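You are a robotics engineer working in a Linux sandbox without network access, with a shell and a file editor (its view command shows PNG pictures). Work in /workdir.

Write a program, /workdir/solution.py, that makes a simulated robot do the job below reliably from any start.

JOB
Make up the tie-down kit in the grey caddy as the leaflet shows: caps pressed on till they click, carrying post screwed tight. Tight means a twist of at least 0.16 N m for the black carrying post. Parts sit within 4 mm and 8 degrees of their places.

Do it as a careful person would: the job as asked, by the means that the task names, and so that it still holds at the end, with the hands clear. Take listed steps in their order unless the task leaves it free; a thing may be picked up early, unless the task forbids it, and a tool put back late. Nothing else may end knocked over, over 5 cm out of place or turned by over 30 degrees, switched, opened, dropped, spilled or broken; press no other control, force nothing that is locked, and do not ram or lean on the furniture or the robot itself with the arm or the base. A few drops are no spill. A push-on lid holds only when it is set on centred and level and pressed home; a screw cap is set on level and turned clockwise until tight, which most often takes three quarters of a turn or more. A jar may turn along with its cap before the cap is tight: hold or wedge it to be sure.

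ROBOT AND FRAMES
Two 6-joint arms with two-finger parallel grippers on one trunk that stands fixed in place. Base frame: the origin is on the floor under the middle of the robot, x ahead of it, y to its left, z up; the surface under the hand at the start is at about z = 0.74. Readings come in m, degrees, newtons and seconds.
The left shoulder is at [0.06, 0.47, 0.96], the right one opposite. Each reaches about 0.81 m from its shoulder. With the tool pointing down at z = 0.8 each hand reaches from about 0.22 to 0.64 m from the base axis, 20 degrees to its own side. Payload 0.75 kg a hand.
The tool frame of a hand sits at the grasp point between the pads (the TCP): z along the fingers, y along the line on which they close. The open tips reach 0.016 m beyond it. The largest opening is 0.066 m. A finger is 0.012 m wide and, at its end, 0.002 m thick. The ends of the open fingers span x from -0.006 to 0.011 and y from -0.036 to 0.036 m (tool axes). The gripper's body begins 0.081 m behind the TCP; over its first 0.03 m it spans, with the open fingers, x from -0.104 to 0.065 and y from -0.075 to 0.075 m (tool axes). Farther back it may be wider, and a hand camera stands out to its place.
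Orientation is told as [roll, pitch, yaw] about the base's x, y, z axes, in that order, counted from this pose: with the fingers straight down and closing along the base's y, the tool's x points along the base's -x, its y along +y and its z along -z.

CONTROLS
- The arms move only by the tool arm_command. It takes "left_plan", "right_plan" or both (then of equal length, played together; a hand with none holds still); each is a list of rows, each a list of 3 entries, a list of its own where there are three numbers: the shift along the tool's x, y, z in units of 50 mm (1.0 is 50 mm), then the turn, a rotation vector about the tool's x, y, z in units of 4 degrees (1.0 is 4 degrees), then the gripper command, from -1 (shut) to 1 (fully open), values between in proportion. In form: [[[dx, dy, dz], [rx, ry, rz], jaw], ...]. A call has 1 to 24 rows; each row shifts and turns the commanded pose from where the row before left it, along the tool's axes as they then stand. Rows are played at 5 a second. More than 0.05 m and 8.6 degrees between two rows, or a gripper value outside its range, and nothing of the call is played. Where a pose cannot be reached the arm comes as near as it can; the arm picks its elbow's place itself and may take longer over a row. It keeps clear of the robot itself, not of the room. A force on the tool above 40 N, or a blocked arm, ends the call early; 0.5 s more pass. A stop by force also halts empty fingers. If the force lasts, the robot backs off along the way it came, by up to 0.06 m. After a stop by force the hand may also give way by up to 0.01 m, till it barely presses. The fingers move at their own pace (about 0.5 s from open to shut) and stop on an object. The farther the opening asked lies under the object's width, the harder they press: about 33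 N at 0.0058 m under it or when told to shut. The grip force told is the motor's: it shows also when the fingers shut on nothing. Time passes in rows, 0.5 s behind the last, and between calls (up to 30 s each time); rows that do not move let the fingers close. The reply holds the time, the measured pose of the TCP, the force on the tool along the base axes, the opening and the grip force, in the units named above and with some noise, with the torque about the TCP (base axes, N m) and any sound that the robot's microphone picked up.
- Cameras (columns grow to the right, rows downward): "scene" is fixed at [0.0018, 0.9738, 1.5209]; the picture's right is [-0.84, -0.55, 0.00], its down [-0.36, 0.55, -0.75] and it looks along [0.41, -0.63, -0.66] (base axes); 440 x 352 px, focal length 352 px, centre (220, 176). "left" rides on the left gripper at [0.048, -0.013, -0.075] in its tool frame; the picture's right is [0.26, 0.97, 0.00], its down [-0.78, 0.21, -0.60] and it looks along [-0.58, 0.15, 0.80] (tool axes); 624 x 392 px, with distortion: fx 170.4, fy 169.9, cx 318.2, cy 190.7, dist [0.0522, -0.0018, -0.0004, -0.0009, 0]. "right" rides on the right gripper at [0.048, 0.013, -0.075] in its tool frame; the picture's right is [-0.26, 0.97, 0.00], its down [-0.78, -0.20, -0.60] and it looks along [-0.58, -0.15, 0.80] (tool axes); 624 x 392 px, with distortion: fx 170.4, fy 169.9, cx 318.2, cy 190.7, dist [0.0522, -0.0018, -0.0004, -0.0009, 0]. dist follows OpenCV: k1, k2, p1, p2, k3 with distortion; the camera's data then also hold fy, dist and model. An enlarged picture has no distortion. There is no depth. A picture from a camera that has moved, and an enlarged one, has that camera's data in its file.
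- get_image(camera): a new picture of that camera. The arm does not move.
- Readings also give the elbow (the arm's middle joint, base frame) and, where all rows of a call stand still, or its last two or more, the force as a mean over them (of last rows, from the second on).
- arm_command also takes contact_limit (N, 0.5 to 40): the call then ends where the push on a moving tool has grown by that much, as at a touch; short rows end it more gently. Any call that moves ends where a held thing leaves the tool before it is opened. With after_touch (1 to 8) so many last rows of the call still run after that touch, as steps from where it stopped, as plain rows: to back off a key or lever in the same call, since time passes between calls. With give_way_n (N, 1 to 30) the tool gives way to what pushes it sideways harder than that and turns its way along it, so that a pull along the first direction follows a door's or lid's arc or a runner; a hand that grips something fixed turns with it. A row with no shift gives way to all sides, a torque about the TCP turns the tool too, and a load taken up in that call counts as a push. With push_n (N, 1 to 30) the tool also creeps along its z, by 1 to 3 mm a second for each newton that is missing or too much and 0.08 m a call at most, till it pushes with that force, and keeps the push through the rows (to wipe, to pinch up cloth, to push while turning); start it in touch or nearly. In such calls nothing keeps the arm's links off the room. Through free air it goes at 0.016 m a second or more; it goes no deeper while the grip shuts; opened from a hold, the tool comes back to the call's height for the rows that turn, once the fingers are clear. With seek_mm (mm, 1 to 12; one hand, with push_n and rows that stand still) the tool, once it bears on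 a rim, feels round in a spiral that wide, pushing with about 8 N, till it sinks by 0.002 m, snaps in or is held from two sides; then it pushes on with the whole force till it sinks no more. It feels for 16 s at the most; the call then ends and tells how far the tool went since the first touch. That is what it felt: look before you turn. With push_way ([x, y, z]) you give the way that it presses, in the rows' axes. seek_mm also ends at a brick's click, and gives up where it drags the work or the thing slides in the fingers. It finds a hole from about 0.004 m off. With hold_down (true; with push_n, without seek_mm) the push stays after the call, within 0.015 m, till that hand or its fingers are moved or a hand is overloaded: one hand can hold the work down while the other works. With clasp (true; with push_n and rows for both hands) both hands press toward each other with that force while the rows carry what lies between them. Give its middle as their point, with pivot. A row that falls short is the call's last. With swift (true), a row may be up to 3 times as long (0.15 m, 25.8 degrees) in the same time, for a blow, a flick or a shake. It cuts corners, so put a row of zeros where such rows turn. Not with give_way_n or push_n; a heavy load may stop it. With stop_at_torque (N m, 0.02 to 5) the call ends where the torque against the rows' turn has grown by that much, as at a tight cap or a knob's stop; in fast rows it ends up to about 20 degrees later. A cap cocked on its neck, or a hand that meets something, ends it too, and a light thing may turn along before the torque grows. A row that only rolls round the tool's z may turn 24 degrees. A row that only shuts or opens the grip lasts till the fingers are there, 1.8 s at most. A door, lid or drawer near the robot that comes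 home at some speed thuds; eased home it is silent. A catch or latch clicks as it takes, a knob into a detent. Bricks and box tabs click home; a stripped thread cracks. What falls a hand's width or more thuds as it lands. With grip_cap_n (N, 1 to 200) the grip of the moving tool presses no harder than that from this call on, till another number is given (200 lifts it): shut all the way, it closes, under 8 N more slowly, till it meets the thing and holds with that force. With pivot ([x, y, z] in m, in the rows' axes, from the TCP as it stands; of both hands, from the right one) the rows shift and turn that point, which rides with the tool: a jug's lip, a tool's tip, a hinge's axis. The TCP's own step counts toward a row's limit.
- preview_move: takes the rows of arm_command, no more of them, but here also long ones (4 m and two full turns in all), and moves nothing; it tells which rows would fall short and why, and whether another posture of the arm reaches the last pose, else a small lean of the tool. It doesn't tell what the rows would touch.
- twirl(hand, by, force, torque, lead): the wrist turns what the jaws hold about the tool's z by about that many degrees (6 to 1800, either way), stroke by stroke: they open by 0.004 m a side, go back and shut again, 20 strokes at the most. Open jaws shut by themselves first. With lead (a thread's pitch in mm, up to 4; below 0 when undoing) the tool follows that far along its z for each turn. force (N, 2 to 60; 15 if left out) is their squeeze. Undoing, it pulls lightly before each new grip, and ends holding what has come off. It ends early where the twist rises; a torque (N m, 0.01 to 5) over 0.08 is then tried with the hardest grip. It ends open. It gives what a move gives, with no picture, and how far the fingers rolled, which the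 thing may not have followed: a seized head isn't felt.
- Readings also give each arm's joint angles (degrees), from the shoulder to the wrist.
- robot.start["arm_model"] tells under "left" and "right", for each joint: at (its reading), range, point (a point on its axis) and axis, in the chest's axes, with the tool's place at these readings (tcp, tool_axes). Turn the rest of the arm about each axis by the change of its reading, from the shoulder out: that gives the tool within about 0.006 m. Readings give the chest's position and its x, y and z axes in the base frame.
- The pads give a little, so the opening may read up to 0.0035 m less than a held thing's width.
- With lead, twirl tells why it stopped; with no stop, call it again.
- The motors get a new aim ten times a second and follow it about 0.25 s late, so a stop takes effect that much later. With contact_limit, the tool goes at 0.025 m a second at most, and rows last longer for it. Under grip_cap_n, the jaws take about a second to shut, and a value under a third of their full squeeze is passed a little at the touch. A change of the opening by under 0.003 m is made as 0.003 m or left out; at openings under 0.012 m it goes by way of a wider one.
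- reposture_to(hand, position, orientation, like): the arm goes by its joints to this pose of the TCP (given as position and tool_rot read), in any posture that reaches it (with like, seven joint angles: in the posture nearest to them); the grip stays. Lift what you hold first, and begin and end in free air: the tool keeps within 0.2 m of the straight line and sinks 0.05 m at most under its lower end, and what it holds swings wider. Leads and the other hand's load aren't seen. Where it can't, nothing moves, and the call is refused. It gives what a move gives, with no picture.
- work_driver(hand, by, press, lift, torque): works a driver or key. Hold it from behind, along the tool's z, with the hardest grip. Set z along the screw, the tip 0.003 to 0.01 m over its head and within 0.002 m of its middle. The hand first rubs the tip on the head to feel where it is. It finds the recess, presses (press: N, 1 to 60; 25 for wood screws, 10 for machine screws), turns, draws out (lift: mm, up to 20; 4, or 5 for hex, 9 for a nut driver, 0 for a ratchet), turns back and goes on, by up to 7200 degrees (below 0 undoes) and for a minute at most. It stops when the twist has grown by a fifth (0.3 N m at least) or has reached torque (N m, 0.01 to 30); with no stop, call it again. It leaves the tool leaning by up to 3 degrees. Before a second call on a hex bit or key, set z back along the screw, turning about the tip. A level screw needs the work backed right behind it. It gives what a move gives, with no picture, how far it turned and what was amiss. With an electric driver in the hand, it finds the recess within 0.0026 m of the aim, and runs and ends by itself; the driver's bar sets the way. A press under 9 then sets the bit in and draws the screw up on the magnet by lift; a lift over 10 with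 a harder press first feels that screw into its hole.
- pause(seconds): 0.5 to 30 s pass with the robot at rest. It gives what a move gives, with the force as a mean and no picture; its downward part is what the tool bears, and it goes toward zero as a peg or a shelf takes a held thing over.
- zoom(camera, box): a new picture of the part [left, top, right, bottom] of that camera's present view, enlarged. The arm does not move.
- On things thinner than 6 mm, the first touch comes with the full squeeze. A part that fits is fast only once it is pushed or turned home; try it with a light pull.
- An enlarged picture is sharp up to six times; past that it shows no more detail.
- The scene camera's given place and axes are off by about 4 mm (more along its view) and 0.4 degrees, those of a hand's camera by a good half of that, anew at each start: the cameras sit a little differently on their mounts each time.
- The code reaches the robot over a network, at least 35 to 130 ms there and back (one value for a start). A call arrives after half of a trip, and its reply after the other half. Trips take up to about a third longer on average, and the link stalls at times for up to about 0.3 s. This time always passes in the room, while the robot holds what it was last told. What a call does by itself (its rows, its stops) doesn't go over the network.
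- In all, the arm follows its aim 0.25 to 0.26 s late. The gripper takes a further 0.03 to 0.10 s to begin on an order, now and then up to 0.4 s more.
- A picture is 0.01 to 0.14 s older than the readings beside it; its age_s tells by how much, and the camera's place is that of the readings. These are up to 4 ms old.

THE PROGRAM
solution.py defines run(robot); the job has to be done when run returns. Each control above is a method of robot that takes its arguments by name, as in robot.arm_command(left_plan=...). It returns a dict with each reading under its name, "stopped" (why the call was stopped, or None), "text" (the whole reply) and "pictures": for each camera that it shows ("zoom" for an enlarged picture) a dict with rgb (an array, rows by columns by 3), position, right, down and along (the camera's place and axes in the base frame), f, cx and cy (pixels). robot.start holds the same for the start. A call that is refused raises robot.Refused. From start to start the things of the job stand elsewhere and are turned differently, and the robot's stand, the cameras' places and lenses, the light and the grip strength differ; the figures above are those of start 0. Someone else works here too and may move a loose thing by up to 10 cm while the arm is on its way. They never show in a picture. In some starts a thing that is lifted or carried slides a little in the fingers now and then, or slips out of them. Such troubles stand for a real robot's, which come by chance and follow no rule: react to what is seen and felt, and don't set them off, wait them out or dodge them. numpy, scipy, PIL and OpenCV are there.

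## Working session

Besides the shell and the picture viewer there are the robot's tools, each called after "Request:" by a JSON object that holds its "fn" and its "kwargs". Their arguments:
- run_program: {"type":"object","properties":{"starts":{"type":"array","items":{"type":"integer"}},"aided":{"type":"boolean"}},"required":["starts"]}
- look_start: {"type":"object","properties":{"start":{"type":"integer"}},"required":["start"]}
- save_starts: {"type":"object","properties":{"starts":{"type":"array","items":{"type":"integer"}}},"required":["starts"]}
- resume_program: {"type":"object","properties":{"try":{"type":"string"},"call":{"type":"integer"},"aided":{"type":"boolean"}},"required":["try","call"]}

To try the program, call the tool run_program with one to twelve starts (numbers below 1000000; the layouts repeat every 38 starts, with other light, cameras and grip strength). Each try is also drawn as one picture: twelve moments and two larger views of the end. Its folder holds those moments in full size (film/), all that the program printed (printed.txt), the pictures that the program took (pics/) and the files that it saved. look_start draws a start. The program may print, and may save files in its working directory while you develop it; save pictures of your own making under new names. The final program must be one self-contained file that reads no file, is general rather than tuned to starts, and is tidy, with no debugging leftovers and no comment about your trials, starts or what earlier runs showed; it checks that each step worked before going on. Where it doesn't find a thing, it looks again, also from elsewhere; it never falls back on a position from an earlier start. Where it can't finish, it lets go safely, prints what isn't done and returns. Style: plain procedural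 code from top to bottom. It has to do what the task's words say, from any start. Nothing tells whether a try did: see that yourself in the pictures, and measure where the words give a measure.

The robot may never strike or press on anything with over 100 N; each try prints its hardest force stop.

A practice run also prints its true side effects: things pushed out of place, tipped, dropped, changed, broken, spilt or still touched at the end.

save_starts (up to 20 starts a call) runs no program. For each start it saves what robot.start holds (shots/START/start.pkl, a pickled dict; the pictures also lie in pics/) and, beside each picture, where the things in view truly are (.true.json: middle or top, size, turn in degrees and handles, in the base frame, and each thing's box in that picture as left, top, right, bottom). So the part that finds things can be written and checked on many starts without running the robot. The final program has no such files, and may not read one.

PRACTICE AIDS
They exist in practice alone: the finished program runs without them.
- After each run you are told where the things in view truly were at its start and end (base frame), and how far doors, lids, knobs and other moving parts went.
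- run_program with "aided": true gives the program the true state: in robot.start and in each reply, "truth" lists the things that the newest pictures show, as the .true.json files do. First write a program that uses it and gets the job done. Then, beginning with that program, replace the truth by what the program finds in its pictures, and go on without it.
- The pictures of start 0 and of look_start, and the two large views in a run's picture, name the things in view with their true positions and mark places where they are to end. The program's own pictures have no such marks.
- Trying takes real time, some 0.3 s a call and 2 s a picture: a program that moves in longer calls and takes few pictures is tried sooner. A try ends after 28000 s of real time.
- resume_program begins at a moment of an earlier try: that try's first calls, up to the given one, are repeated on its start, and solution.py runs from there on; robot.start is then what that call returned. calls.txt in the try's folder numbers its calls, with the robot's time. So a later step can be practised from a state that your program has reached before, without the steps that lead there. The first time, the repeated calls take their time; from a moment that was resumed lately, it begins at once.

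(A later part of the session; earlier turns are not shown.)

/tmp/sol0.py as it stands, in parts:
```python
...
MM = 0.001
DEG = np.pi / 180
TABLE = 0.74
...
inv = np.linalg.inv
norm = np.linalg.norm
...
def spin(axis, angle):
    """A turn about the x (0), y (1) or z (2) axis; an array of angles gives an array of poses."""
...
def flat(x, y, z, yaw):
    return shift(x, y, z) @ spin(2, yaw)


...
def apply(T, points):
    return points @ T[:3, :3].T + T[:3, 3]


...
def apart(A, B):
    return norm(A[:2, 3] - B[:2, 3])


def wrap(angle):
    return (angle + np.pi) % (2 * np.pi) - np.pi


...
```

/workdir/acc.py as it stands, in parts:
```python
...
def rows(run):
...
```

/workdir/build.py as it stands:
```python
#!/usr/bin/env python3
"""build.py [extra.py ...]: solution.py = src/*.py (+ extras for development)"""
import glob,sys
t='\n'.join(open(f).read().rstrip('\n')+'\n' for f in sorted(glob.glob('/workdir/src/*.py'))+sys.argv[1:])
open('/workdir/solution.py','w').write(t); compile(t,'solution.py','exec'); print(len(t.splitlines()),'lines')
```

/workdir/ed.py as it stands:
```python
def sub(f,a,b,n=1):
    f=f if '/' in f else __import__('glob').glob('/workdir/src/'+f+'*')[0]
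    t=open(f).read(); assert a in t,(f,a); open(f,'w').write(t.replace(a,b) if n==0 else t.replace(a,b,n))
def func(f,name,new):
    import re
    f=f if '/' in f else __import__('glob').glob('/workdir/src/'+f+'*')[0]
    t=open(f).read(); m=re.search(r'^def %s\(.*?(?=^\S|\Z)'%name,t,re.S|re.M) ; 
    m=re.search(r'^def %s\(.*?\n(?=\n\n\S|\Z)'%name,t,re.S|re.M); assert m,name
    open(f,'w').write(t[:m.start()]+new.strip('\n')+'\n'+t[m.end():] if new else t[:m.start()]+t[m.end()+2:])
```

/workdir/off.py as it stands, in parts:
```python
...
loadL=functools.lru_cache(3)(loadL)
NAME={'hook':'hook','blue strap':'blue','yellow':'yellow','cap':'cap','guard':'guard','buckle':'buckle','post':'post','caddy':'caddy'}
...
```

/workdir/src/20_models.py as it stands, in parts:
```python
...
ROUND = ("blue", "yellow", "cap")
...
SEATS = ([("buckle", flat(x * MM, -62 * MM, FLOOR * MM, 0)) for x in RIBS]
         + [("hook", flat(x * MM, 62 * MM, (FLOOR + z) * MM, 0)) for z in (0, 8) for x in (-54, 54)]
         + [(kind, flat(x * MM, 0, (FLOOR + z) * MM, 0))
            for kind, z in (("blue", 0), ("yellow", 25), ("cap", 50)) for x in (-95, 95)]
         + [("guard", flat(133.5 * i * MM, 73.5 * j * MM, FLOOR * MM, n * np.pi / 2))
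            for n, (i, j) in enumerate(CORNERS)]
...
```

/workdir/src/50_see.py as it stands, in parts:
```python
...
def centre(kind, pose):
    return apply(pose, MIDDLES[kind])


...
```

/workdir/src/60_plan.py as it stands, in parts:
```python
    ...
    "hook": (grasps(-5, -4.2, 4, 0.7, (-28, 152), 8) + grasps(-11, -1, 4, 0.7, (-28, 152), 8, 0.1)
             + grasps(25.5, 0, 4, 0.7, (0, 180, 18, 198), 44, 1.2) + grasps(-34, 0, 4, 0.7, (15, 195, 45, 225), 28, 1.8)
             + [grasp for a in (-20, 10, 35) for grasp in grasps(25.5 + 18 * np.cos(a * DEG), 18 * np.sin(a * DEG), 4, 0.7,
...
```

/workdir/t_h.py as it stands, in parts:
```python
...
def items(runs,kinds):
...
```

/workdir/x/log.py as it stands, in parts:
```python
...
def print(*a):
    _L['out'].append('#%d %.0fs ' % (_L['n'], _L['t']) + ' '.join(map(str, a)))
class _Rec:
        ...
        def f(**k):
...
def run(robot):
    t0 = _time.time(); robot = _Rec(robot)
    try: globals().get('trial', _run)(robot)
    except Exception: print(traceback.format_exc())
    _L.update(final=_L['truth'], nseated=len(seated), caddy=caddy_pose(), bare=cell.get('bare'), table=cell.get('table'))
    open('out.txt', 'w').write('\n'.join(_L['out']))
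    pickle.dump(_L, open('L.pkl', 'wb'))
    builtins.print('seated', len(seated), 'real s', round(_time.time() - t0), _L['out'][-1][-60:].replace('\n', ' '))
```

View /workdir/v/a.png

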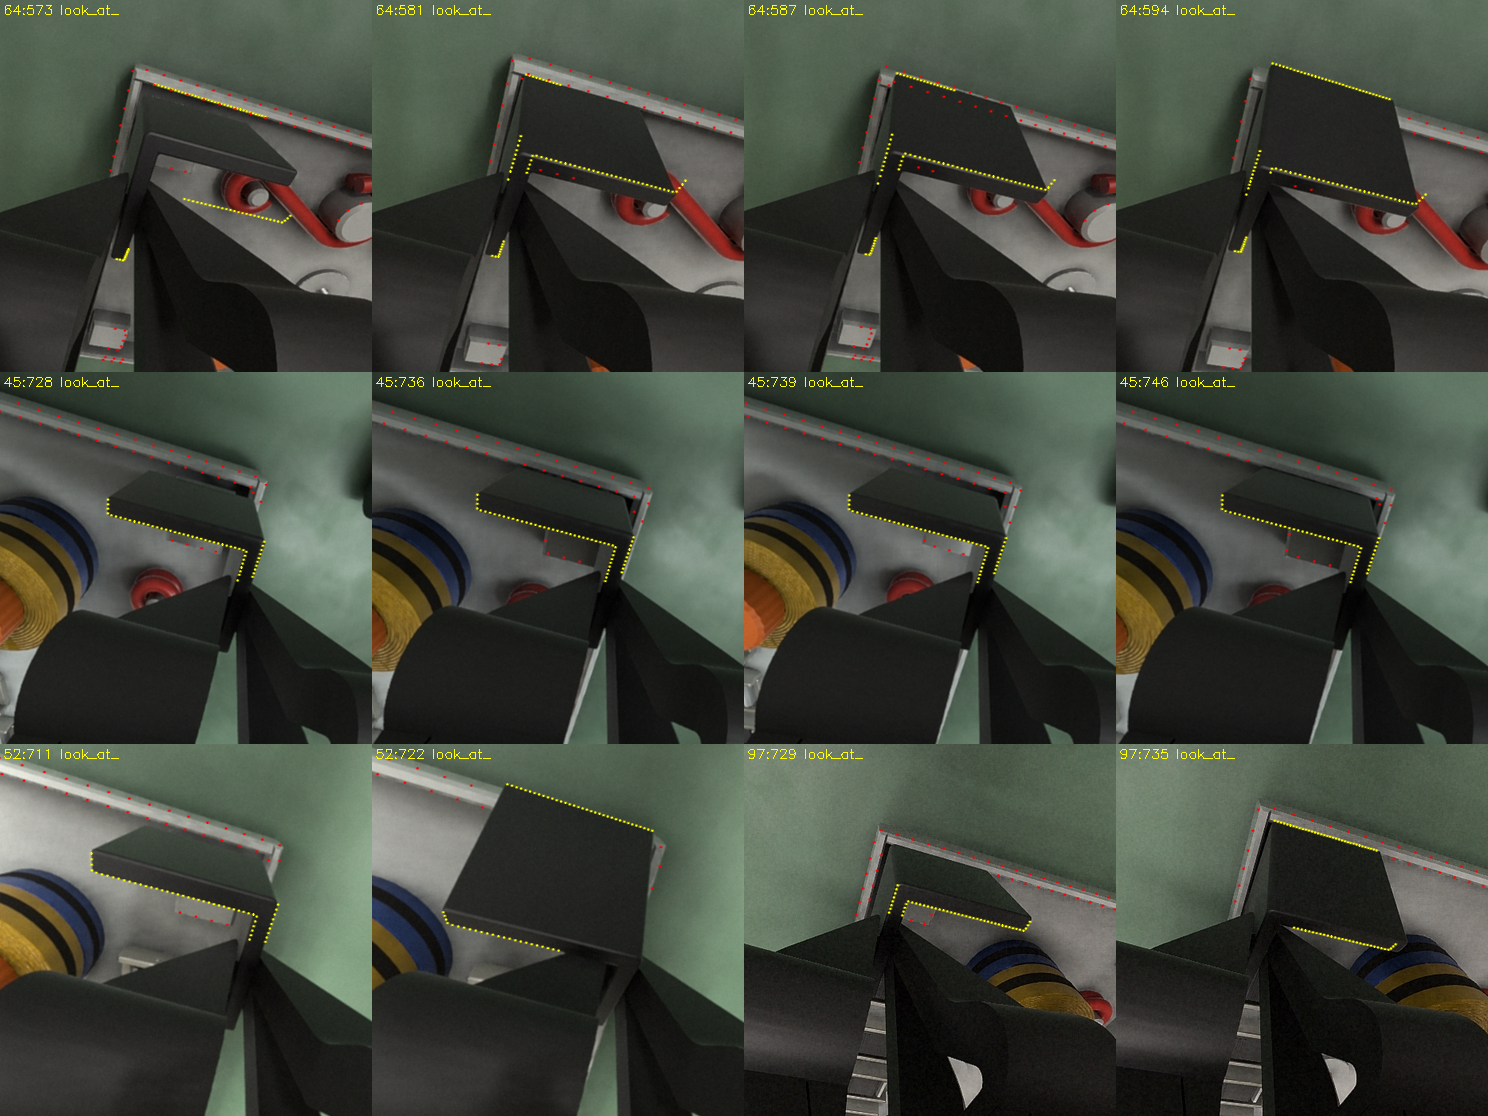

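```bash
cd /workdir; cat > t54.py <<'E'
# held part vs truth relative to the caddy, before and after the descent: t54.py kind PREFIX..
exec(open('off.py').read())
import glob,re
np.set_printoptions(precision=1,suppress=True,linewidth=200)
kind=sys.argv[1]; rows=[]
for pre in sys.argv[2:]:
  for d in sorted(glob.glob('runs/'+pre+'*')):
    run=os.path.basename(d); L=loadL(run); txt=open(d+'/out.txt').read()
    res={int(m.group(1)):tuple(map(float,m.groups()[1:])) for m in re.finditer(r'#(\d+) \d+s %s: ([\d.]+) mm aside, ([-\d.]+) mm above, ([\d.]+)'%kind,txt)}
    cs=[c for c,P in L['pics'].items() if P['by'][-1]=='look_at_load' and 'caddy_below' in P['by'] and P['load'] and P['load']['kind']==kind]
    for a,b in zip(cs,cs[1:]):
        if b not in res or a in res: continue
        F=[f for f in L['fits'] if f['call']==a]; tr=F[0]['truth']
        fc=[f for f in F if f['kind']=='caddy']; fg=[f for f in F if f['kind']!='caddy']
        nxt=L['pics'][b]; mount=nxt['mount']
        G=inv(mount)@nxt['load']['held']; C=fc[-1]['T']; E=inv(C)@G
        tc=[t for t in tr if 'caddy' in t['name']]; W=F[0]['C']@G
        tg=[t for t in tr if kind in t['name'] and norm(np.array(t['centre'])-centre(kind,W))<.025]
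        if not tc or not tg: continue
        Ct=flat(*tc[0]['centre'][:2],TABLE,tc[0]['yaw']*DEG); Ct=Ct@spin(2,0)
        # caddy yaw is known to a degree only: take it from the estimate's own mean offset
        e=centre(kind,E)-apply(inv(Ct),np.array(tg[0]['centre']))
        Tl=inv(C)@inv(mount); ax=np.cross(Tl[:3,1],[0,0,-1.]); ax/=norm(ax); ay=Tl[:3,1]
        camside=np.sign((inv(C)[:3,3]-Tl[:3,3])@ax); ax*=camside
        corner=np.sign((E[:3,3]-Tl[:3,3])@ax)
        seat=min([s for k,s in SEATS if k==kind],key=lambda s:apart(s,E)); out=seat[:3,0]+seat[:3,1]
        rows.append((run[9:]+':%d'%a,e@ax*np.sign(out@ax)/MM,e@ay*np.sign(out@ay)/MM,e[2]/MM,np.sign(out@ax),tg[0]['tilt'],np.arccos(E[2,2])/DEG,max(f['found'] for f in fg),res[b][1]>5))
R=np.array([r[1:] for r in rows],float)
for s in (1,-1):
    k=R[:,3]==s
    if k.any(): print('corner toward camera' if s>0 else 'corner away',k.sum(),'fail',R[k,-1].sum(),'median',np.median(R[k,:7],0),'sd',R[k,:3].std(0))
for r in rows:
    if r[-1]: print(r[0],np.array(r[1:],float))
E
(ulimit -v 3000000; timeout 500 python3 t54.py guard 025 026)
```

```text
corner toward camera 94 fail 26.0 median [-0.9 -0.5  0.3  1.   0.   0.6  0.9] sd [1.8 1.  2.5]
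corner away 3 fail 0.0 median [-0.3  0.5  0.4 -1.   1.   0.7  0.8] sd [1.6 1.5 2.2]
45:700 [-1.6 -0.7 -0.9  1.   0.   0.9  0.6  1. ]
45:712 [ 2.7 -0.9  0.9  1.   1.   7.6  0.8  1. ]
53:602 [ 0.5 -0.5  6.8  1.   1.   0.4  0.8  1. ]
53:627 [ 0.6 -0.5  5.8  1.   0.   0.6  0.9  1. ]
53:678 [-1.1 -1.   4.4  1.   1.   0.4  0.8  1. ]
58:653 [-0.1 -1.9  2.8  1.   0.   0.2  0.9  1. ]
60:730 [ -9.8  -0.4 -12.3   1.    7.    0.6   0.8   1. ]
64:656 [-0.9 -2.  -0.9  1.   1.   0.9  0.8  1. ]
101:724 [ 2.4 -0.5 -3.1  1.   4.   5.9  1.   1. ]
101:736 [-3.1  0.2 -0.9  1.   9.   0.5  0.6  1. ]
101:747 [ 4.6  0.8 -5.7  1.   6.   3.5  0.7  1. ]
101:773 [ 2.   3.4 -0.6  1.   0.   7.8  1.   1. ]
101:783 [ 6.7 -1.3 -0.6  1.   6.   6.9  0.8  1. ]
113:682 [0.4 0.2 1.1 1.  0.  1.8 0.8 1. ]
45:728 [-1.4 -0.5  0.6  1.   1.   1.7  1.   1. ]
45:739 [-0.4  0.3 -0.6  1.   2.   1.   1.   1. ]
45:749 [-1.5  0.6 -0.7  1.   1.   0.7  1.   1. ]
52:711 [-1.8  0.3 -1.3  1.   0.   0.2  0.9  1. ]
52:760 [-2.2  0.7 -1.8  1.   0.   0.7  1.   1. ]
64:573 [-0.5 -0.4  1.1  1.   0.   0.8  0.7  1. ]
64:587 [-6.3 -0.9 -2.   1.  14.   0.4  0.9  1. ]
64:597 [ 0.6 -1.3  0.4  1.  21.  16.2  0.9  1. ]
64:612 [-2.2 -0.6 -0.1  1.   4.   0.4  0.9  1. ]
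64:622 [-1.6 -0.3 -1.   1.   4.   0.5  0.9  1. ]
91:668 [-0.4 -0.6  4.4  1.   0.   0.2  0.8  1. ]
97:729 [-1.3 -0.3 -0.5  1.   1.   1.6  0.9  1. ]
```

```bash
cd /workdir; cat > vf.py <<'E'
# verify end states from the tool's printed truth (runs/*/L.pkl 'final' or a pasted line): vf.py PREFIX..
exec(open('off.py').read())
import glob,re,collections
np.set_printoptions(precision=1,suppress=True,linewidth=200)
def check(things):
    cad=[t for t in things if 'caddy' in t[0]][0]; out=[]
    parts=[([v for k,v in NAME.items() if k in t[0]][0],np.array(t[1]),t[2]) for t in things if 'caddy' not in t[0] and any(k in t[0] for k in NAME)]
    best=None
    for dy in np.arange(-.5,.51,.1):
        C=flat(*cad[1][:2],TABLE,(cad[2]+dy)*DEG); r=[]
        for kind,c,yaw in parts:
            x=apply(inv(C),c); s=min([s for k,s in SEATS if k==kind],key=lambda s:norm(centre(kind,s)-x))
            a=0 if kind in ROUND+('post',) else wrap((yaw-cad[2]-dy+180*(kind=='guard'))*DEG-np.arctan2(s[1,0],s[0,0]))/DEG
            r.append((kind,s[:3,:3].T@(x-centre(kind,s))/MM,a))
        v=sum(min(norm(d[:2]),5)**2 for _,d,_ in r)
        if best is None or v<best[0]: best=v,r
    return best[1]
if __name__=='__main__':
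  S=collections.defaultdict(list)
  for pre in sys.argv[1:]:
    for d in sorted(glob.glob('runs/'+pre+'*')):
        L=loadL(os.path.basename(d)); T=[(t['name'],t['centre'],t['yaw']) for t in L['final']]
        if L['nseated']<18 or not any('caddy' in t[0] for t in T): continue
        r=check(T)
        for k,dd,a in r: S[k].append(np.r_[dd,a])
        print(d[5:],len(r),'worst %.1f mm %.0f deg'%(max(norm(dd) for _,dd,_ in r),max(abs(a) for *_,a in r)),end=' | ')
  print()
  for k,v in S.items(): v=np.array(v); print(k,len(v),'median',np.median(v,0),'mean',np.clip(v,-5,5).mean(0),'5%',np.percentile(v,5,0),'95%',np.percentile(v,95,0))
E
(ulimit -v 3000000; timeout 500 python3 vf.py 025 026)
```

```text
025_start45 15 worst 10.1 mm 180 deg | 025_start53 15 worst 2.5 mm 1 deg | 025_start56 15 worst 1.9 mm 1 deg | 025_start57 15 worst 1.8 mm 1 deg | 025_start58 15 worst 2.0 mm 1 deg | 025_start60 15 worst 2.5 mm 4 deg | 025_start61 15 worst 2.6 mm 1 deg | 025_start62 15 worst 1.5 mm 0 deg | 025_start64 15 worst 1.8 mm 0 deg | 026_start101 15 worst 1.3 mm 1 deg | 026_start113 15 worst 2.4 mm 1 deg | 026_start45 15 worst 1.8 mm 1 deg | 026_start52 15 worst 1.8 mm 1 deg | 026_start64 15 worst 1.4 mm 1 deg | 026_start77 15 worst 2.0 mm 2 deg | 026_start88 15 worst 2.5 mm 1 deg | 026_start90 15 worst 1.7 mm 1 deg | 026_start91 15 worst 1.6 mm 1 deg | 026_start97 15 worst 1.5 mm 1 deg | 
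guard 76 median [ 0.6  0.6 -0.5  0.1] mean [ 0.7  0.6 -0.5 -0. ] 5% [-0.2 -0.3 -0.5 -0.5] 95% [ 1.7  1.8 -0.5  0.4]
blue 38 median [-0.4 -0.2 -0.4  0. ] mean [-0.3 -0.1 -0.4  0. ] 5% [-1.1 -1.1 -0.4  0. ] 95% [ 1.   1.  -0.4  0. ]
hook 76 median [-0.4 -0.2  0.  -0.1] mean [-0.5 -0.2  0.1 -0.2] 5% [-1.7 -1.2  0.  -1.1] 95% [0.5 0.9 0.  0.6]
buckle 58 median [-0.3  0.1  0.   0. ] mean [-0.1  0.   0.   0.1] 5% [-1.6 -1.2  0.  -0.9] 95% [1.5 1.2 0.  1.3]
yellow 37 median [ 0.  -0.2 -0.4  0. ] mean [-0.  -0.1 -0.4  0. ] 5% [-1.1 -1.3 -0.4  0. ] 95% [ 0.9  1.1 -0.4  0. ]
```

```bash
cd /workdir; cat > /tmp/e.py <<'E'
from ed import *
sub('20','flat(133.5 * i * MM, 73.5 * j * MM,','flat(132.7 * i * MM, 72.7 * j * MM,')
sub('60','(15, 195, 45, 225), 28, 1.8)','(15, 195, 45, 225), 28, 7.0)')
E
PYTHONPATH=. python3 /tmp/e.py; sed -i "s/_L\['out'\]\[-1\]\[-60:\]/(_L['out'] or [''])[-1][-60:]/" x/log.py; python3 build.py x/log.py; python3 - <<'E'
import glob,collections
c=collections.Counter(int(d.split('start')[1])%38 for d in glob.glob('/workdir/runs/02[3-6]*'))
print([l for l in range(38) if l not in c])
E
```

```text
2115 lines
[0, 3, 17, 27, 28, 29, 30, 31, 32, 33, 34, 35, 36]
```

Request:
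{"fn": "run_program", "kwargs": {"starts": [97,80,93,103,104,105,106,107,108,109], "aided": true}}

```text
start 97: the program ran to its end; ended at 1532 s after 931 calls; force stops 0; side effects: none; picture: runs/028_start97/film.png
truly, at the start (base frame, m): grey strap caddy middle [0.546, 0.093, 0.775], turned -80.0 degrees; black corner guard middle [0.342, 0.333, 0.762], turned 95.0 degrees; blue strap coil middle [0.492, 0.345, 0.752], turned -164.0 degrees; red strap hook middle [0.508, -0.432, 0.744], turned 160.0 degrees; cam buckle middle [0.452, -0.212, 0.747], turned 74.0 degrees; black corner guard middle [0.48, 0.646, 0.762], turned -20.0 degrees; blue strap coil middle [0.569, 0.349, 0.752], turned -85.0 degrees; red strap hook middle [0.536, -0.297, 0.744], turned -98.0 degrees; cam buckle middle [0.623, -0.227, 0.747], turned 179.0 degrees; black corner guard middle [0.553, 0.51, 0.762], turned 109.0 degrees; yellow strap coil middle [0.677, 0.396, 0.752], turned -133.0 degrees; red strap hook middle [0.587, -0.144, 0.744], turned -21.0 degrees; cam buckle middle [0.346, -0.262, 0.747], turned -111.0 degrees; black corner guard middle [0.377, 0.512, 0.762], turned 178.0 degrees; yellow strap coil middle [0.478, 0.431, 0.752], turned -86.0 degrees; red strap hook middle [0.641, -0.327, 0.744], turned -61.0 degrees
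truly, at the end (base frame, m): grey strap caddy middle [0.464, 0.107, 0.775], turned -82.0 degrees; black corner guard middle [0.41, -0.036, 0.77], turned 8.0 degrees; blue strap coil middle [0.449, 0.202, 0.76], turned 177.0 degrees; red strap hook middle [0.517, 0.171, 0.752], turned -82.0 degrees; cam buckle middle [0.405, 0.072, 0.755], turned -82.0 degrees; black corner guard middle [0.371, 0.229, 0.77], turned -82.0 degrees; blue strap coil middle [0.477, 0.013, 0.76], turned -124.0 degrees; red strap hook middle [0.532, 0.064, 0.752], turned -82.0 degrees; cam buckle middle [0.413, 0.02, 0.755], turned -82.0 degrees; black corner guard middle [0.556, -0.014, 0.77], turned 98.0 degrees; yellow strap coil middle [0.477, 0.013, 0.785], turned -172.0 degrees; red strap hook middle [0.533, 0.064, 0.76], turned -82.0 degrees; cam buckle middle [0.399, 0.125, 0.755], turned -81.0 degrees; black corner guard middle [0.517, 0.251, 0.77], turned -172.0 degrees; yellow strap coil middle [0.449, 0.201, 0.785], turned -126.0 degrees; red strap hook middle [0.517, 0.171, 0.76], turned -80.0 degrees
seated 19 real s 2323 #931 1532s The kit is made up.

start 80: the program ran to its end; ended at 3032 s after 1902 calls; force stops 0; side effects: none; picture: runs/028_start80/film.png
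truly, at the start (base frame, m): grey strap caddy middle [0.41, 0.15, 0.775], turned -90.0 degrees; black corner guard middle [0.204, 0.506, 0.762], turned 68.0 degrees; blue strap coil middle [0.478, 0.526, 0.752], turned -55.0 degrees; red strap hook middle [0.563, -0.031, 0.744], turned -111.0 degrees; cam buckle middle [0.249, 0.068, 0.747], turned -92.0 degrees; black corner guard middle [0.403, 0.692, 0.762], turned -57.0 degrees; blue strap coil middle [0.516, 0.372, 0.752], turned 1.0 degrees; red strap hook middle [0.385, -0.243, 0.744], turned 8.0 degrees; cam buckle middle [0.299, -0.394, 0.747], turned -128.0 degrees; black corner guard middle [0.279, 0.569, 0.762], turned 37.0 degrees; yellow strap coil middle [0.641, 0.395, 0.752], turned 147.0 degrees; red strap hook middle [0.259, -0.271, 0.744], turned 79.0 degrees; cam buckle middle [0.543, -0.312, 0.747], turned 153.0 degrees; black corner guard middle [0.371, 0.58, 0.762], turned -123.0 degrees; yellow strap coil middle [0.326, 0.439, 0.752], turned -160.0 degrees; red strap hook middle [0.52, -0.182, 0.744], turned -1.0 degrees
truly, at the end (base frame, m): grey strap caddy middle [0.41, 0.149, 0.775], turned -90.0 degrees; black corner guard middle [0.204, 0.506, 0.762], turned 68.0 degrees; blue strap coil middle [0.409, 0.054, 0.76], turned -115.0 degrees; red strap hook middle [0.472, 0.096, 0.76], turned -90.0 degrees; cam buckle middle [0.347, 0.227, 0.755], turned -90.0 degrees; black corner guard middle [0.336, 0.284, 0.77], turned -90.0 degrees; blue strap coil middle [0.41, 0.244, 0.76], turned -15.0 degrees; red strap hook middle [0.472, 0.203, 0.752], turned -90.0 degrees; cam buckle middle [0.347, 0.124, 0.755], turned -90.0 degrees; black corner guard middle [0.483, 0.014, 0.77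], turned 90.0 degrees; yellow strap coil middle [0.409, 0.055, 0.785], turned 102.0 degrees; red strap hook middle [0.472, 0.095, 0.752], turned -90.0 degrees; cam buckle middle [0.347, 0.07, 0.755], turned -88.0 degrees; black corner guard middle [0.484, 0.283, 0.77], turned 180.0 degrees; yellow strap coil middle [0.41, 0.244, 0.785], turned 167.0 degrees; red strap hook middle [0.472, 0.203, 0.76], turned -90.0 degrees
seated 17 real s 3116 #1902 3032s Not done: guard, post

start 93: the program ran to its end; ended at 3585 s after 2380 calls; force stops 0; side effects: none; picture: runs/028_start93/film.png
truly, at the start (base frame, m): grey strap caddy middle [0.51, 0.15, 0.775], turned -90.0 degrees; black corner guard middle [0.502, 0.548, 0.762], turned -1.0 degrees; blue strap coil middle [0.348, 0.417, 0.752], turned -139.0 degrees; red strap hook middle [0.503, -0.11, 0.744], turned 175.0 degrees; cam buckle middle [0.659, 0.215, 0.747], turned 87.0 degrees; black corner guard middle [0.319, 0.225, 0.762], turned 124.0 degrees; blue strap coil middle [0.631, 0.378, 0.752], turned -4.0 degrees; red strap hook middle [0.514, -0.259, 0.744], turned 93.0 degrees; cam buckle middle [0.308, -0.393, 0.747], turned 170.0 degrees; black corner guard middle [0.492, 0.64, 0.762], turned 33.0 degrees; yellow strap coil middle [0.528, 0.385, 0.752], turned -21.0 degrees; red strap hook middle [0.651, -0.099, 0.744], turned -81.0 degrees; cam buckle middle [0.342, -0.041, 0.747], turned -59.0 degrees; black corner guard middle [0.43, 0.389, 0.762], turned -121.0 degrees; yellow strap coil middle [0.645, 0.467, 0.752], turned 73.0 degrees; red strap hook middle [0.631, -0.307, 0.744], turned 134.0 degrees
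truly, at the end (base frame, m): grey strap caddy middle [0.51, 0.15, 0.775], turned -90.0 degrees; black corner guard middle [0.562, 0.497, 0.762], turned 0.0 degrees; blue strap coil middle [0.51, 0.245, 0.76], turned -155.0 degrees; red strap hook middle [0.572, 0.097, 0.752], turned -91.0 degrees; cam buckle middle [0.447, 0.176, 0.755], turned -90.0 degrees; black corner guard middle [0.319, 0.225, 0.762], turned 124.0 degrees; blue strap coil middle [0.51, 0.055, 0.76], turned -30.0 degrees; red strap hook middle [0.571, 0.205, 0.752], turned -90.0 degrees; cam buckle middle [0.447, 0.125, 0.755], turned -90.0 degrees; black corner guard middle [0.499, 0.601, 0.762], turned 0.0 degrees; yellow strap coil middle [0.511, 0.244, 0.785], turned -35.0 degrees; red strap hook middle [0.572, 0.097, 0.76], turned -88.0 degrees; cam buckle middle [0.448, 0.228, 0.755], turned -90.0 degrees; black corner guard middle [0.43, 0.389, 0.762], turned -121.0 degrees; yellow strap coil middle [0.51, 0.055, 0.785], turned 29.0 degrees; red strap hook middle [0.571, 0.205, 0.76], turned -90.0 degrees
seated 14 real s 3346 #2380 3584s Not done: guard, guard, guard, guard, post

start 103: the program ran to its end; ended at 1888 s after 1285 calls; force stops 0; side effects: none; picture: runs/028_start103/film.png
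truly, at the start (base frame, m): grey strap caddy middle [0.412, 0.098, 0.775], turned -89.0 degrees; black corner guard middle [0.218, 0.603, 0.762], turned 154.0 degrees; blue strap coil middle [0.315, 0.59, 0.752], turned 142.0 degrees; red strap hook middle [0.428, -0.137, 0.744], turned -84.0 degrees; cam buckle middle [0.358, -0.125, 0.747], turned 83.0 degrees; black corner guard middle [0.363, 0.436, 0.762], turned -19.0 degrees; blue strap coil middle [0.492, 0.359, 0.752], turned -2.0 degrees; red strap hook middle [0.434, -0.256, 0.744], turned -80.0 degrees; cam buckle middle [0.551, -0.387, 0.747], turned 110.0 degrees; black corner guard middle [0.432, 0.468, 0.762], turned -171.0 degrees; yellow strap coil middle [0.354, 0.348, 0.752], turned -124.0 degrees; red strap hook middle [0.526, -0.18, 0.744], turned -86.0 degrees; cam buckle middle [0.218, -0.087, 0.747], turned -164.0 degrees; black corner guard middle [0.263, 0.37, 0.762], turned -61.0 degrees; yellow strap coil middle [0.245, 0.255, 0.752], turned 37.0 degrees; red strap hook middle [0.531, -0.292, 0.744], turned 15.0 degrees
truly, at the end (base frame, m): grey strap caddy middle [0.412, 0.098, 0.775], turned -89.0 degrees; black corner guard middle [0.218, 0.603, 0.762], turned 154.0 degrees; blue strap coil middle [0.315, 0.59, 0.752], turned 142.0 degrees; red strap hook middle [0.428, -0.137, 0.744], turned -84.0 degrees; cam buckle middle [0.174, 0.08, 0.747], turned -137.0 degrees; black corner guard middle [0.363, 0.436, 0.762], turned -19.0 degrees; blue strap coil middle [0.492, 0.359, 0.752], turned -2.0 degrees; red strap hook middle [0.434, -0.256, 0.744], turned -80.0 degrees; cam buckle middle [0.35, 0.122, 0.755], turned -89.0 degrees; black corner guard middle [0.432, 0.468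, 0.762], turned -171.0 degrees; yellow strap coil middle [0.354, 0.348, 0.752], turned -124.0 degrees; red strap hook middle [0.526, -0.18, 0.744], turned -86.0 degrees; cam buckle middle [0.35, 0.07, 0.755], turned -88.0 degrees; black corner guard middle [0.263, 0.37, 0.762], turned -61.0 degrees; yellow strap coil middle [0.245, 0.255, 0.752], turned 37.0 degrees; red strap hook middle [0.531, -0.292, 0.744], turned 15.0 degrees
seated 3 real s 2315 , yellow, yellow, cap, cap, guard, guard, guard, guard, post

start 104: the program ran to its end; ended at 1419 s after 900 calls; force stops 0; side effects: none; picture: runs/028_start104/film.png
truly, at the start (base frame, m): grey strap caddy middle [0.453, 0.257, 0.775], turned -91.0 degrees; black corner guard middle [0.401, 0.529, 0.762], turned 25.0 degrees; blue strap coil middle [0.527, 0.758, 0.752], turned -9.0 degrees; red strap hook middle [0.434, -0.016, 0.744], turned -72.0 degrees; cam buckle middle [0.292, -0.071, 0.747], turned -79.0 degrees; black corner guard middle [0.318, 0.57, 0.762], turned -107.0 degrees; blue strap coil middle [0.517, 0.668, 0.752], turned 178.0 degrees; red strap hook middle [0.425, -0.242, 0.744], turned 37.0 degrees; cam buckle middle [0.277, -0.177, 0.747], turned -148.0 degrees; black corner guard middle [0.568, 0.555, 0.762], turned 153.0 degrees; yellow strap coil middle [0.411, 0.648, 0.752], turned -34.0 degrees; red strap hook middle [0.596, 0.047, 0.744], turned 90.0 degrees; cam buckle middle [0.417, -0.127, 0.747], turned -56.0 degrees; black corner guard middle [0.251, 0.303, 0.762], turned -86.0 degrees; yellow strap coil middle [0.694, 0.519, 0.752], turned -120.0 degrees; red strap hook middle [0.552, -0.062, 0.744], turned 175.0 degrees
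truly, at the end (base frame, m): grey strap caddy middle [0.459, 0.253, 0.775], turned -93.0 degrees; black corner guard middle [0.393, 0.39, 0.77], turned -93.0 degrees; blue strap coil middle [0.454, 0.157, 0.76], turned -86.0 degrees; red strap hook middle [0.523, 0.304, 0.752], turned -95.0 degrees; cam buckle middle [0.402, 0.334, 0.755], turned -93.0 degrees; black corner guard middle [0.377, 0.123, 0.77], turned -3.0 degrees; blue strap coil middle [0.463, 0.347, 0.76], turned 131.0 degrees; red strap hook middle [0.517, 0.196, 0.752], turned -93.0 degrees; cam buckle middle [0.399, 0.283, 0.755], turned -92.0 degrees; black corner guard middle [0.525, 0.115, 0.77], turned 87.0 degrees; yellow strap coil middle [0.465, 0.347, 0.785], turned -83.0 degrees; red strap hook middle [0.524, 0.303, 0.76], turned -93.0 degrees; cam buckle middle [0.396, 0.23, 0.755], turned -93.0 degrees; black corner guard middle [0.539, 0.382, 0.77], turned 177.0 degrees; yellow strap coil middle [0.454, 0.158, 0.785], turned -166.0 degrees; red strap hook middle [0.517, 0.196, 0.76], turned -93.0 degrees
seated 19 real s 2170 #900 1419s The kit is made up.

start 105: the program ran to its end; ended at 669 s after 413 calls; force stops 0; side effects: kit hook is still touched; picture: runs/028_start105/film.png
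truly, at the start (base frame, m): grey strap caddy middle [0.525, 0.274, 0.775], turned -89.0 degrees; black corner guard middle [0.357, 0.727, 0.762], turned 78.0 degrees; blue strap coil middle [0.48, 0.798, 0.752], turned -169.0 degrees; red strap hook middle [0.47, 0.026, 0.744], turned -40.0 degrees; cam buckle middle [0.324, 0.01, 0.747], turned 147.0 degrees; black corner guard middle [0.382, 0.615, 0.762], turned -137.0 degrees; blue strap coil middle [0.433, 0.536, 0.752], turned 88.0 degrees; red strap hook middle [0.626, -0.187, 0.744], turned 27.0 degrees; cam buckle middle [0.341, 0.34, 0.747], turned 39.0 degrees; black corner guard middle [0.639, 0.494, 0.762], turned 91.0 degrees; yellow strap coil middle [0.527, 0.676, 0.752], turned -115.0 degrees; red strap hook middle [0.584, 0.041, 0.744], turned -84.0 degrees; cam buckle middle [0.317, -0.105, 0.747], turned 142.0 degrees; black corner guard middle [0.789, 0.599, 0.762], turned 24.0 degrees; yellow strap coil middle [0.607, 0.669, 0.752], turned -89.0 degrees; red strap hook middle [0.591, -0.083, 0.744], turned 159.0 degrees
truly, at the end (base frame, m): grey strap caddy middle [0.525, 0.274, 0.775], turned -89.0 degrees; black corner guard middle [0.357, 0.727, 0.762], turned 78.0 degrees; blue strap coil middle [0.48, 0.798, 0.752], turned -169.0 degrees; red strap hook middle [0.587, 0.329, 0.752], turned -88.0 degrees; cam buckle middle [0.461, 0.351, 0.755], turned -89.0 degrees; black corner guard middle [0.382, 0.615, 0.762], turned -137.0 degrees; blue strap coil middle [0.433, 0.536, 0.752], turned 88.0 degrees; red strap hook middle [0.588, 0.223, 0.752], turned -89.0 degrees; cam buckle middle [0.462, 0.298, 0.755], turned -89.0 degrees; black corner guard middle [0.639, 0.494, 0.762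], turned 91.0 degrees; yellow strap coil middle [0.527, 0.676, 0.752], turned -115.0 degrees; red strap hook middle [0.588, 0.223, 0.76], turned -89.0 degrees; cam buckle middle [0.463, 0.246, 0.755], turned -88.0 degrees; black corner guard middle [0.789, 0.599, 0.762], turned 24.0 degrees; yellow strap coil middle [0.607, 0.669, 0.752], turned -89.0 degrees; red strap hook middle [0.585, 0.329, 0.76], turned -89.0 degrees
seated 7 real s 764 cols < SHRT_MAX && src.rows < SHRT_MAX in function 'remap'

start 106: the program ran to its end; ended at 1451 s after 851 calls; force stops 0; side effects: none; picture: runs/028_start106/film.png
truly, at the start (base frame, m): grey strap caddy middle [0.472, 0.235, 0.775], turned -93.0 degrees; black corner guard middle [0.257, 0.71, 0.762], turned 48.0 degrees; blue strap coil middle [0.527, 0.57, 0.752], turned -96.0 degrees; red strap hook middle [0.461, -0.007, 0.744], turned -71.0 degrees; cam buckle middle [0.249, -0.025, 0.747], turned -4.0 degrees; black corner guard middle [0.38, 0.504, 0.762], turned -24.0 degrees; blue strap coil middle [0.446, 0.768, 0.752], turned 65.0 degrees; red strap hook middle [0.46, -0.131, 0.744], turned -100.0 degrees; cam buckle middle [0.358, -0.05, 0.747], turned 124.0 degrees; black corner guard middle [0.322, 0.592, 0.762], turned -24.0 degrees; yellow strap coil middle [0.526, 0.464, 0.752], turned 52.0 degrees; red strap hook middle [0.591, -0.002, 0.744], turned -106.0 degrees; cam buckle middle [0.383, -0.137, 0.747], turned -33.0 degrees; black corner guard middle [0.255, 0.314, 0.762], turned -108.0 degrees; yellow strap coil middle [0.65, 0.611, 0.752], turned 179.0 degrees; red strap hook middle [0.567, -0.18, 0.744], turned -66.0 degrees
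truly, at the end (base frame, m): grey strap caddy middle [0.475, 0.232, 0.775], turned -94.0 degrees; black corner guard middle [0.41, 0.371, 0.77], turned -93.0 degrees; blue strap coil middle [0.469, 0.138, 0.76], turned -146.0 degrees; red strap hook middle [0.539, 0.283, 0.752], turned -94.0 degrees; cam buckle middle [0.408, 0.158, 0.755], turned -93.0 degrees; black corner guard middle [0.557, 0.362, 0.77], turned 176.0 degrees; blue strap coil middle [0.481, 0.327, 0.76], turned 15.0 degrees; red strap hook middle [0.533, 0.174, 0.752], turned -94.0 degrees; cam buckle middle [0.414, 0.262, 0.755], turned -94.0 degrees; black corner guard middle [0.392, 0.103, 0.77], turned -4.0 degrees; yellow strap coil middle [0.481, 0.326, 0.785], turned 34.0 degrees; red strap hook middle [0.533, 0.174, 0.76], turned -93.0 degrees; cam buckle middle [0.417, 0.313, 0.755], turned -94.0 degrees; black corner guard middle [0.539, 0.093, 0.77], turned 86.0 degrees; yellow strap coil middle [0.469, 0.137, 0.785], turned 131.0 degrees; red strap hook middle [0.541, 0.282, 0.76], turned -93.0 degrees
seated 19 real s 2070 #851 1450s The kit is made up.

start 107: the program ran to its end; ended at 2067 s after 1194 calls; force stops 0; side effects: none; picture: runs/028_start107/film.png
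truly, at the start (base frame, m): grey strap caddy middle [0.41, 0.15, 0.775], turned -90.0 degrees; black corner guard middle [0.237, 0.244, 0.762], turned 51.0 degrees; blue strap coil middle [0.708, 0.452, 0.752], turned -25.0 degrees; red strap hook middle [0.433, -0.174, 0.744], turned 84.0 degrees; cam buckle middle [0.451, -0.07, 0.747], turned 176.0 degrees; black corner guard middle [0.536, 0.544, 0.762], turned 124.0 degrees; blue strap coil middle [0.422, 0.55, 0.752], turned 72.0 degrees; red strap hook middle [0.465, -0.377, 0.744], turned -104.0 degrees; cam buckle middle [0.239, -0.254, 0.747], turned -136.0 degrees; black corner guard middle [0.449, 0.465, 0.762], turned -1.0 degrees; yellow strap coil middle [0.546, 0.658, 0.752], turned -100.0 degrees; red strap hook middle [0.538, -0.13, 0.744], turned -143.0 degrees; cam buckle middle [0.35, -0.194, 0.747], turned 79.0 degrees; black corner guard middle [0.326, 0.549, 0.762], turned -160.0 degrees; yellow strap coil middle [0.322, 0.689, 0.752], turned -75.0 degrees; red strap hook middle [0.554, -0.311, 0.744], turned -69.0 degrees
truly, at the end (base frame, m): grey strap caddy middle [0.415, 0.146, 0.775], turned -91.0 degrees; black corner guard middle [0.339, 0.013, 0.77], turned -1.0 degrees; blue strap coil middle [0.413, 0.051, 0.76], turned -70.0 degrees; red strap hook middle [0.478, 0.199, 0.752], turned -91.0 degrees; cam buckle middle [0.354, 0.174, 0.755], turned -91.0 degrees; black corner guard middle [0.343, 0.282, 0.77], turned -90.0 degrees; blue strap coil middle [0.416, 0.241, 0.76], turned 28.0 degrees; red strap hook middle [0.475, 0.092, 0.752], turned -91.0 degrees; cam buckle middle [0.352, 0.069, 0.755], turned -91.0 degrees; black corner guard middle [0.486, 0.011, 0.77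], turned 89.0 degrees; yellow strap coil middle [0.413, 0.051, 0.785], turned -175.0 degrees; red strap hook middle [0.476, 0.091, 0.76], turned -91.0 degrees; cam buckle middle [0.353, 0.121, 0.755], turned -91.0 degrees; black corner guard middle [0.491, 0.278, 0.77], turned 179.0 degrees; yellow strap coil middle [0.416, 0.241, 0.785], turned -153.0 degrees; red strap hook middle [0.477, 0.199, 0.76], turned -91.0 degrees
seated 19 real s 2630 #1194 2067s The kit is made up.

start 108: the program ran to its end; ended at 2145 s after 1332 calls; force stops 0; side effects: none; picture: runs/028_start108/film.png
truly, at the start (base frame, m): grey strap caddy middle [0.429, 0.245, 0.775], turned -90.0 degrees; black corner guard middle [0.291, 0.582, 0.762], turned 68.0 degrees; blue strap coil middle [0.375, 0.79, 0.752], turned 38.0 degrees; red strap hook middle [0.488, 0.014, 0.744], turned -81.0 degrees; cam buckle middle [0.36, -0.125, 0.747], turned 172.0 degrees; black corner guard middle [0.397, 0.697, 0.762], turned -17.0 degrees; blue strap coil middle [0.587, 0.324, 0.752], turned -26.0 degrees; red strap hook middle [0.444, -0.239, 0.744], turned 79.0 degrees; cam buckle middle [0.258, 0.126, 0.747], turned 54.0 degrees; black corner guard middle [0.62, 0.578, 0.762], turned -89.0 degrees; yellow strap coil middle [0.305, 0.507, 0.752], turned -93.0 degrees; red strap hook middle [0.58, 0.046, 0.744], turned -83.0 degrees; cam buckle middle [0.446, -0.14, 0.747], turned 121.0 degrees; black corner guard middle [0.469, 0.56, 0.762], turned -171.0 degrees; yellow strap coil middle [0.548, 0.69, 0.752], turned -171.0 degrees; red strap hook middle [0.552, -0.238, 0.744], turned -41.0 degrees
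truly, at the end (base frame, m): grey strap caddy middle [0.437, 0.241, 0.775], turned -91.0 degrees; black corner guard middle [0.36, 0.109, 0.77], turned -1.0 degrees; blue strap coil middle [0.435, 0.146, 0.76], turned -54.0 degrees; red strap hook middle [0.5, 0.295, 0.752], turned -90.0 degrees; cam buckle middle [0.373, 0.165, 0.755], turned -91.0 degrees; black corner guard middle [0.366, 0.376, 0.77], turned -91.0 degrees; blue strap coil middle [0.439, 0.336, 0.76], turned -39.0 degrees; red strap hook middle [0.498, 0.186, 0.752], turned -91.0 degrees; cam buckle middle [0.375, 0.268, 0.755], turned -91.0 degrees; black corner guard middle [0.509, 0.106, 0.77], turned 89.0 degrees; yellow strap coil middle [0.435, 0.147, 0.785], turned -152.0 degrees; red strap hook middle [0.499, 0.187, 0.76], turned -91.0 degrees; cam buckle middle [0.374, 0.217, 0.755], turned -91.0 degrees; black corner guard middle [0.513, 0.374, 0.77], turned 179.0 degrees; yellow strap coil middle [0.438, 0.337, 0.785], turned 128.0 degrees; red strap hook middle [0.5, 0.295, 0.76], turned -91.0 degrees
seated 19 real s 2676 #1332 2145s The kit is made up.

start 109: the program ran to its end; ended at 1593 s after 978 calls; force stops 0; side effects: none; picture: runs/028_start109/film.png
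truly, at the start (base frame, m): grey strap caddy middle [0.54, 0.298, 0.775], turned -92.0 degrees; black corner guard middle [0.4, 0.632, 0.762], turned 94.0 degrees; blue strap coil middle [0.499, 0.667, 0.752], turned -50.0 degrees; red strap hook middle [0.582, 0.061, 0.744], turned -3.0 degrees; cam buckle middle [0.432, 0.058, 0.747], turned -168.0 degrees; black corner guard middle [0.609, 0.557, 0.762], turned -110.0 degrees; blue strap coil middle [0.305, 0.503, 0.752], turned -131.0 degrees; red strap hook middle [0.448, -0.085, 0.744], turned -75.0 degrees; cam buckle middle [0.521, -0.216, 0.747], turned -165.0 degrees; black corner guard middle [0.624, 0.677, 0.762], turned -26.0 degrees; yellow strap coil middle [0.583, 0.847, 0.752], turned 141.0 degrees; red strap hook middle [0.56, -0.055, 0.744], turned -146.0 degrees; cam buckle middle [0.37, -0.1, 0.747], turned -88.0 degrees; black corner guard middle [0.387, 0.439, 0.762], turned 78.0 degrees; yellow strap coil middle [0.727, 0.585, 0.752], turned -124.0 degrees; red strap hook middle [0.63, -0.21, 0.744], turned -148.0 degrees
truly, at the end (base frame, m): grey strap caddy middle [0.546, 0.296, 0.775], turned -94.0 degrees; black corner guard middle [0.61, 0.157, 0.77], turned 86.0 degrees; blue strap coil middle [0.539, 0.202, 0.76], turned -97.0 degrees; red strap hook middle [0.612, 0.346, 0.752], turned -94.0 degrees; cam buckle middle [0.487, 0.326, 0.755], turned -94.0 degrees; black corner guard middle [0.482, 0.435, 0.77], turned -94.0 degrees; blue strap coil middle [0.553, 0.391, 0.76], turned -150.0 degrees; red strap hook middle [0.603, 0.238, 0.752], turned -95.0 degrees; cam buckle middle [0.478, 0.224, 0.755], turned -94.0 degrees; yellow strap coil middle [0.553, 0.391, 0.785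], turned 94.0 degrees; red strap hook middle [0.604, 0.239, 0.76], turned -95.0 degrees; cam buckle middle [0.482, 0.275, 0.755], turned -94.0 degrees; black corner guard middle [0.63, 0.425, 0.77], turned 176.0 degrees; yellow strap coil middle [0.539, 0.2, 0.785], turned -143.0 degrees; red strap hook middle [0.612, 0.346, 0.76], turned -94.0 degrees; cam buckle middle [0.49, 0.379, 0.755], turned -95.0 degrees
seated 19 real s 2409 #978 1592s The kit is made up.
```

```bash
cd /workdir; tail -22 runs/028_start105/out.txt | cut -c1-200; echo; grep -n "guard" runs/028_start93/out.txt | cut -c1-150 | sed -n 2,16p; echo; grep -n "guard" runs/028_start80/out.txt | cut -c1-150 | sed -n 10,26p
```

```text
    finish(hand or bring(kind, seat, attempt > 1), kind, seat)
                   ~~~~~^^^^^^^^^^^^^^^^^^^^^^^^^
  File "solution.py", line 1947, in bring
    insert(hand, seat)
    ~~~~~~^^^^^^^^^^^^
  File "solution.py", line 1801, in insert
    caddy = caddy_below(hand)
  File "solution.py", line 1713, in caddy_below
    caddy = caddy_in(look_at_load(hand))
  File "solution.py", line 1701, in caddy_in
    T, found, info = sight_caddy(pic, caddy_pose(), rough, things)
                     ~~~~~~~~~~~^^^^^^^^^^^^^^^^^^^^^^^^^^^^^^^^^^
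  File "solution.py", line 762, in sight_caddy
    T = scan(pic, "caddy", poses, shifts, cover, 1.5)[0]
        ~~~~^^^^^^^^^^^^^^^^^^^^^^^^^^^^^^^^^^^^^^^^^
  File "solution.py", line 381, in scan
    scores = np.clip(-(sample(slopes, u + 1) * n[some]).sum(2), -0.15, 0.22).sum(1) / (len(n[some]) + 10)
                       ~~~~~~^^^^^^^^^^^^^^^
  File "solution.py", line 236, in sample
    values = cv2.remap(image, places[..., 0], places[..., 1], cv2.INTER_LINEAR, borderMode=cv2.BORDER_REPLICATE)
cv2.error: OpenCV(4.12.0) /io/opencv/modules/imgproc/src/imgwarp.cpp:1713: error: (-215:Assertion failed) dst.cols < SHRT_MAX && dst.rows < SHRT_MAX && src.cols < SHRT_MAX && src.rows < SHRT_MAX in fu


87:#690 1044s   plan guard [505.4 549.6 762.5]  cost 0.2 left w7 tilt 1 stop [492. 488.]
88:#694 1059s   plan guard [502.9 547.7 762.5]  cost 0.2 left w7 tilt 1 stop [492. 488.]
89:#709 1081s   plan guard [492.  488.  762.5]  cost 0.0 left w7 tilt 1 stop [492. 488.]
90:#713 1086s   plan guard [491.6 488.4 762.5]  cost 0.0 left w7 tilt 1 stop [492. 488.]
91:#728 1106s   plan guard [492.  488.  762.5]  cost 0.0 left w7 tilt 1 stop [492. 488.]
92:#732 1111s   plan guard [492.3 487.7 762.5]  cost 0.0 left w7 tilt 1 stop [492. 488.]
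93:#746 1130s   plan guard [492.  488.  762.5]  cost 0.0 left w7 tilt 1 stop [492. 488.]
94:#750 1135s   plan guard [492.1 488.5 762.5]  cost 0.0 left w7 tilt 1 stop [492. 488.]
95:#765 1156s   plan guard [492.  488.  762.5]  cost 0.0 left w7 tilt 1 stop [492. 488.]
96:#769 1160s   plan guard [492.6 488.2 762.5]  cost 0.0 left w7 tilt 1 stop [492. 488.]
97:#784 1181s   plan guard [492.  488.  762.5]  cost 0.0 left w7 tilt 1 stop [492. 488.]
98:#788 1186s   plan guard [491.4 488.5 762.5]  cost 0.0 left w7 tilt 1 stop [492. 488.]
99:#803 1206s   plan guard [492.  488.  762.5]  cost 0.0 left w7 tilt 1 stop [492. 488.]
100:#807 1211s   plan guard [492.9 487.6 762.5]  cost 0.0 left w7 tilt 1 stop [492. 488.]
101:#821 1230s the guard didn't get near enough to its seat

122:#897 1457s   stray? guard 0.02 [338.4 224.3 798.3] lean 1 in []
123:#897 1457s   stray? guard -0.07 [630.3 352.3 762.5] lean 1 out []
124:#897 1457s   stray? guard 0.14 [342.3 126.9 771.8] lean 45 in []
125:#897 1457s   stray? guard 0.18 [449.2  31.2 766.8] lean 45 in [([0.483, 0.014, 0.77], 90.0, 0)]
126:#897 1457s   plan guard [409.5 690.4 762.5]  cost 0.2 left w4 tilt 1 stop None
127:#901 1494s   plan guard [408.8 692.7 762.5]  cost 0.2 left w4 tilt 1 stop None
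128:#915 1513s guard: 1.2 mm aside, -0.8 mm above, 0.4 degrees off its seat
133:#987 1596s   stray? guard 0.24 [340.4 216.2 788.3] lean 15 in []
134:#987 1596s   stray? guard -0.05 [440.4 268.7 808.2] lean 45 in []
135:#987 1596s   stray? guard 0.14 [342.  130.8 771.8] lean 45 in []
136:#987 1596s   stray? guard 0.25 [213.1 407.8 798.6] lean 90 out []
137:#987 1596s   stray? guard 0.36 [241.2 483.3 768.7] lean 90 out []
138:#987 1596s no guard is in sight
142:#1070 1723s   stray? guard 0.06 [341.1 240.3 770.5] lean 1 in []
143:#1070 1723s   stray? guard -0.07 [439.3 269.7 806. ] lean 45 in []
144:#1070 1723s   stray? guard 0.24 [344.1 152.7 771.8] lean 45 in []
145:#1070 1723s   stray? guard 0.15 [206.1 412.6 776.5] lean 90 out []
```

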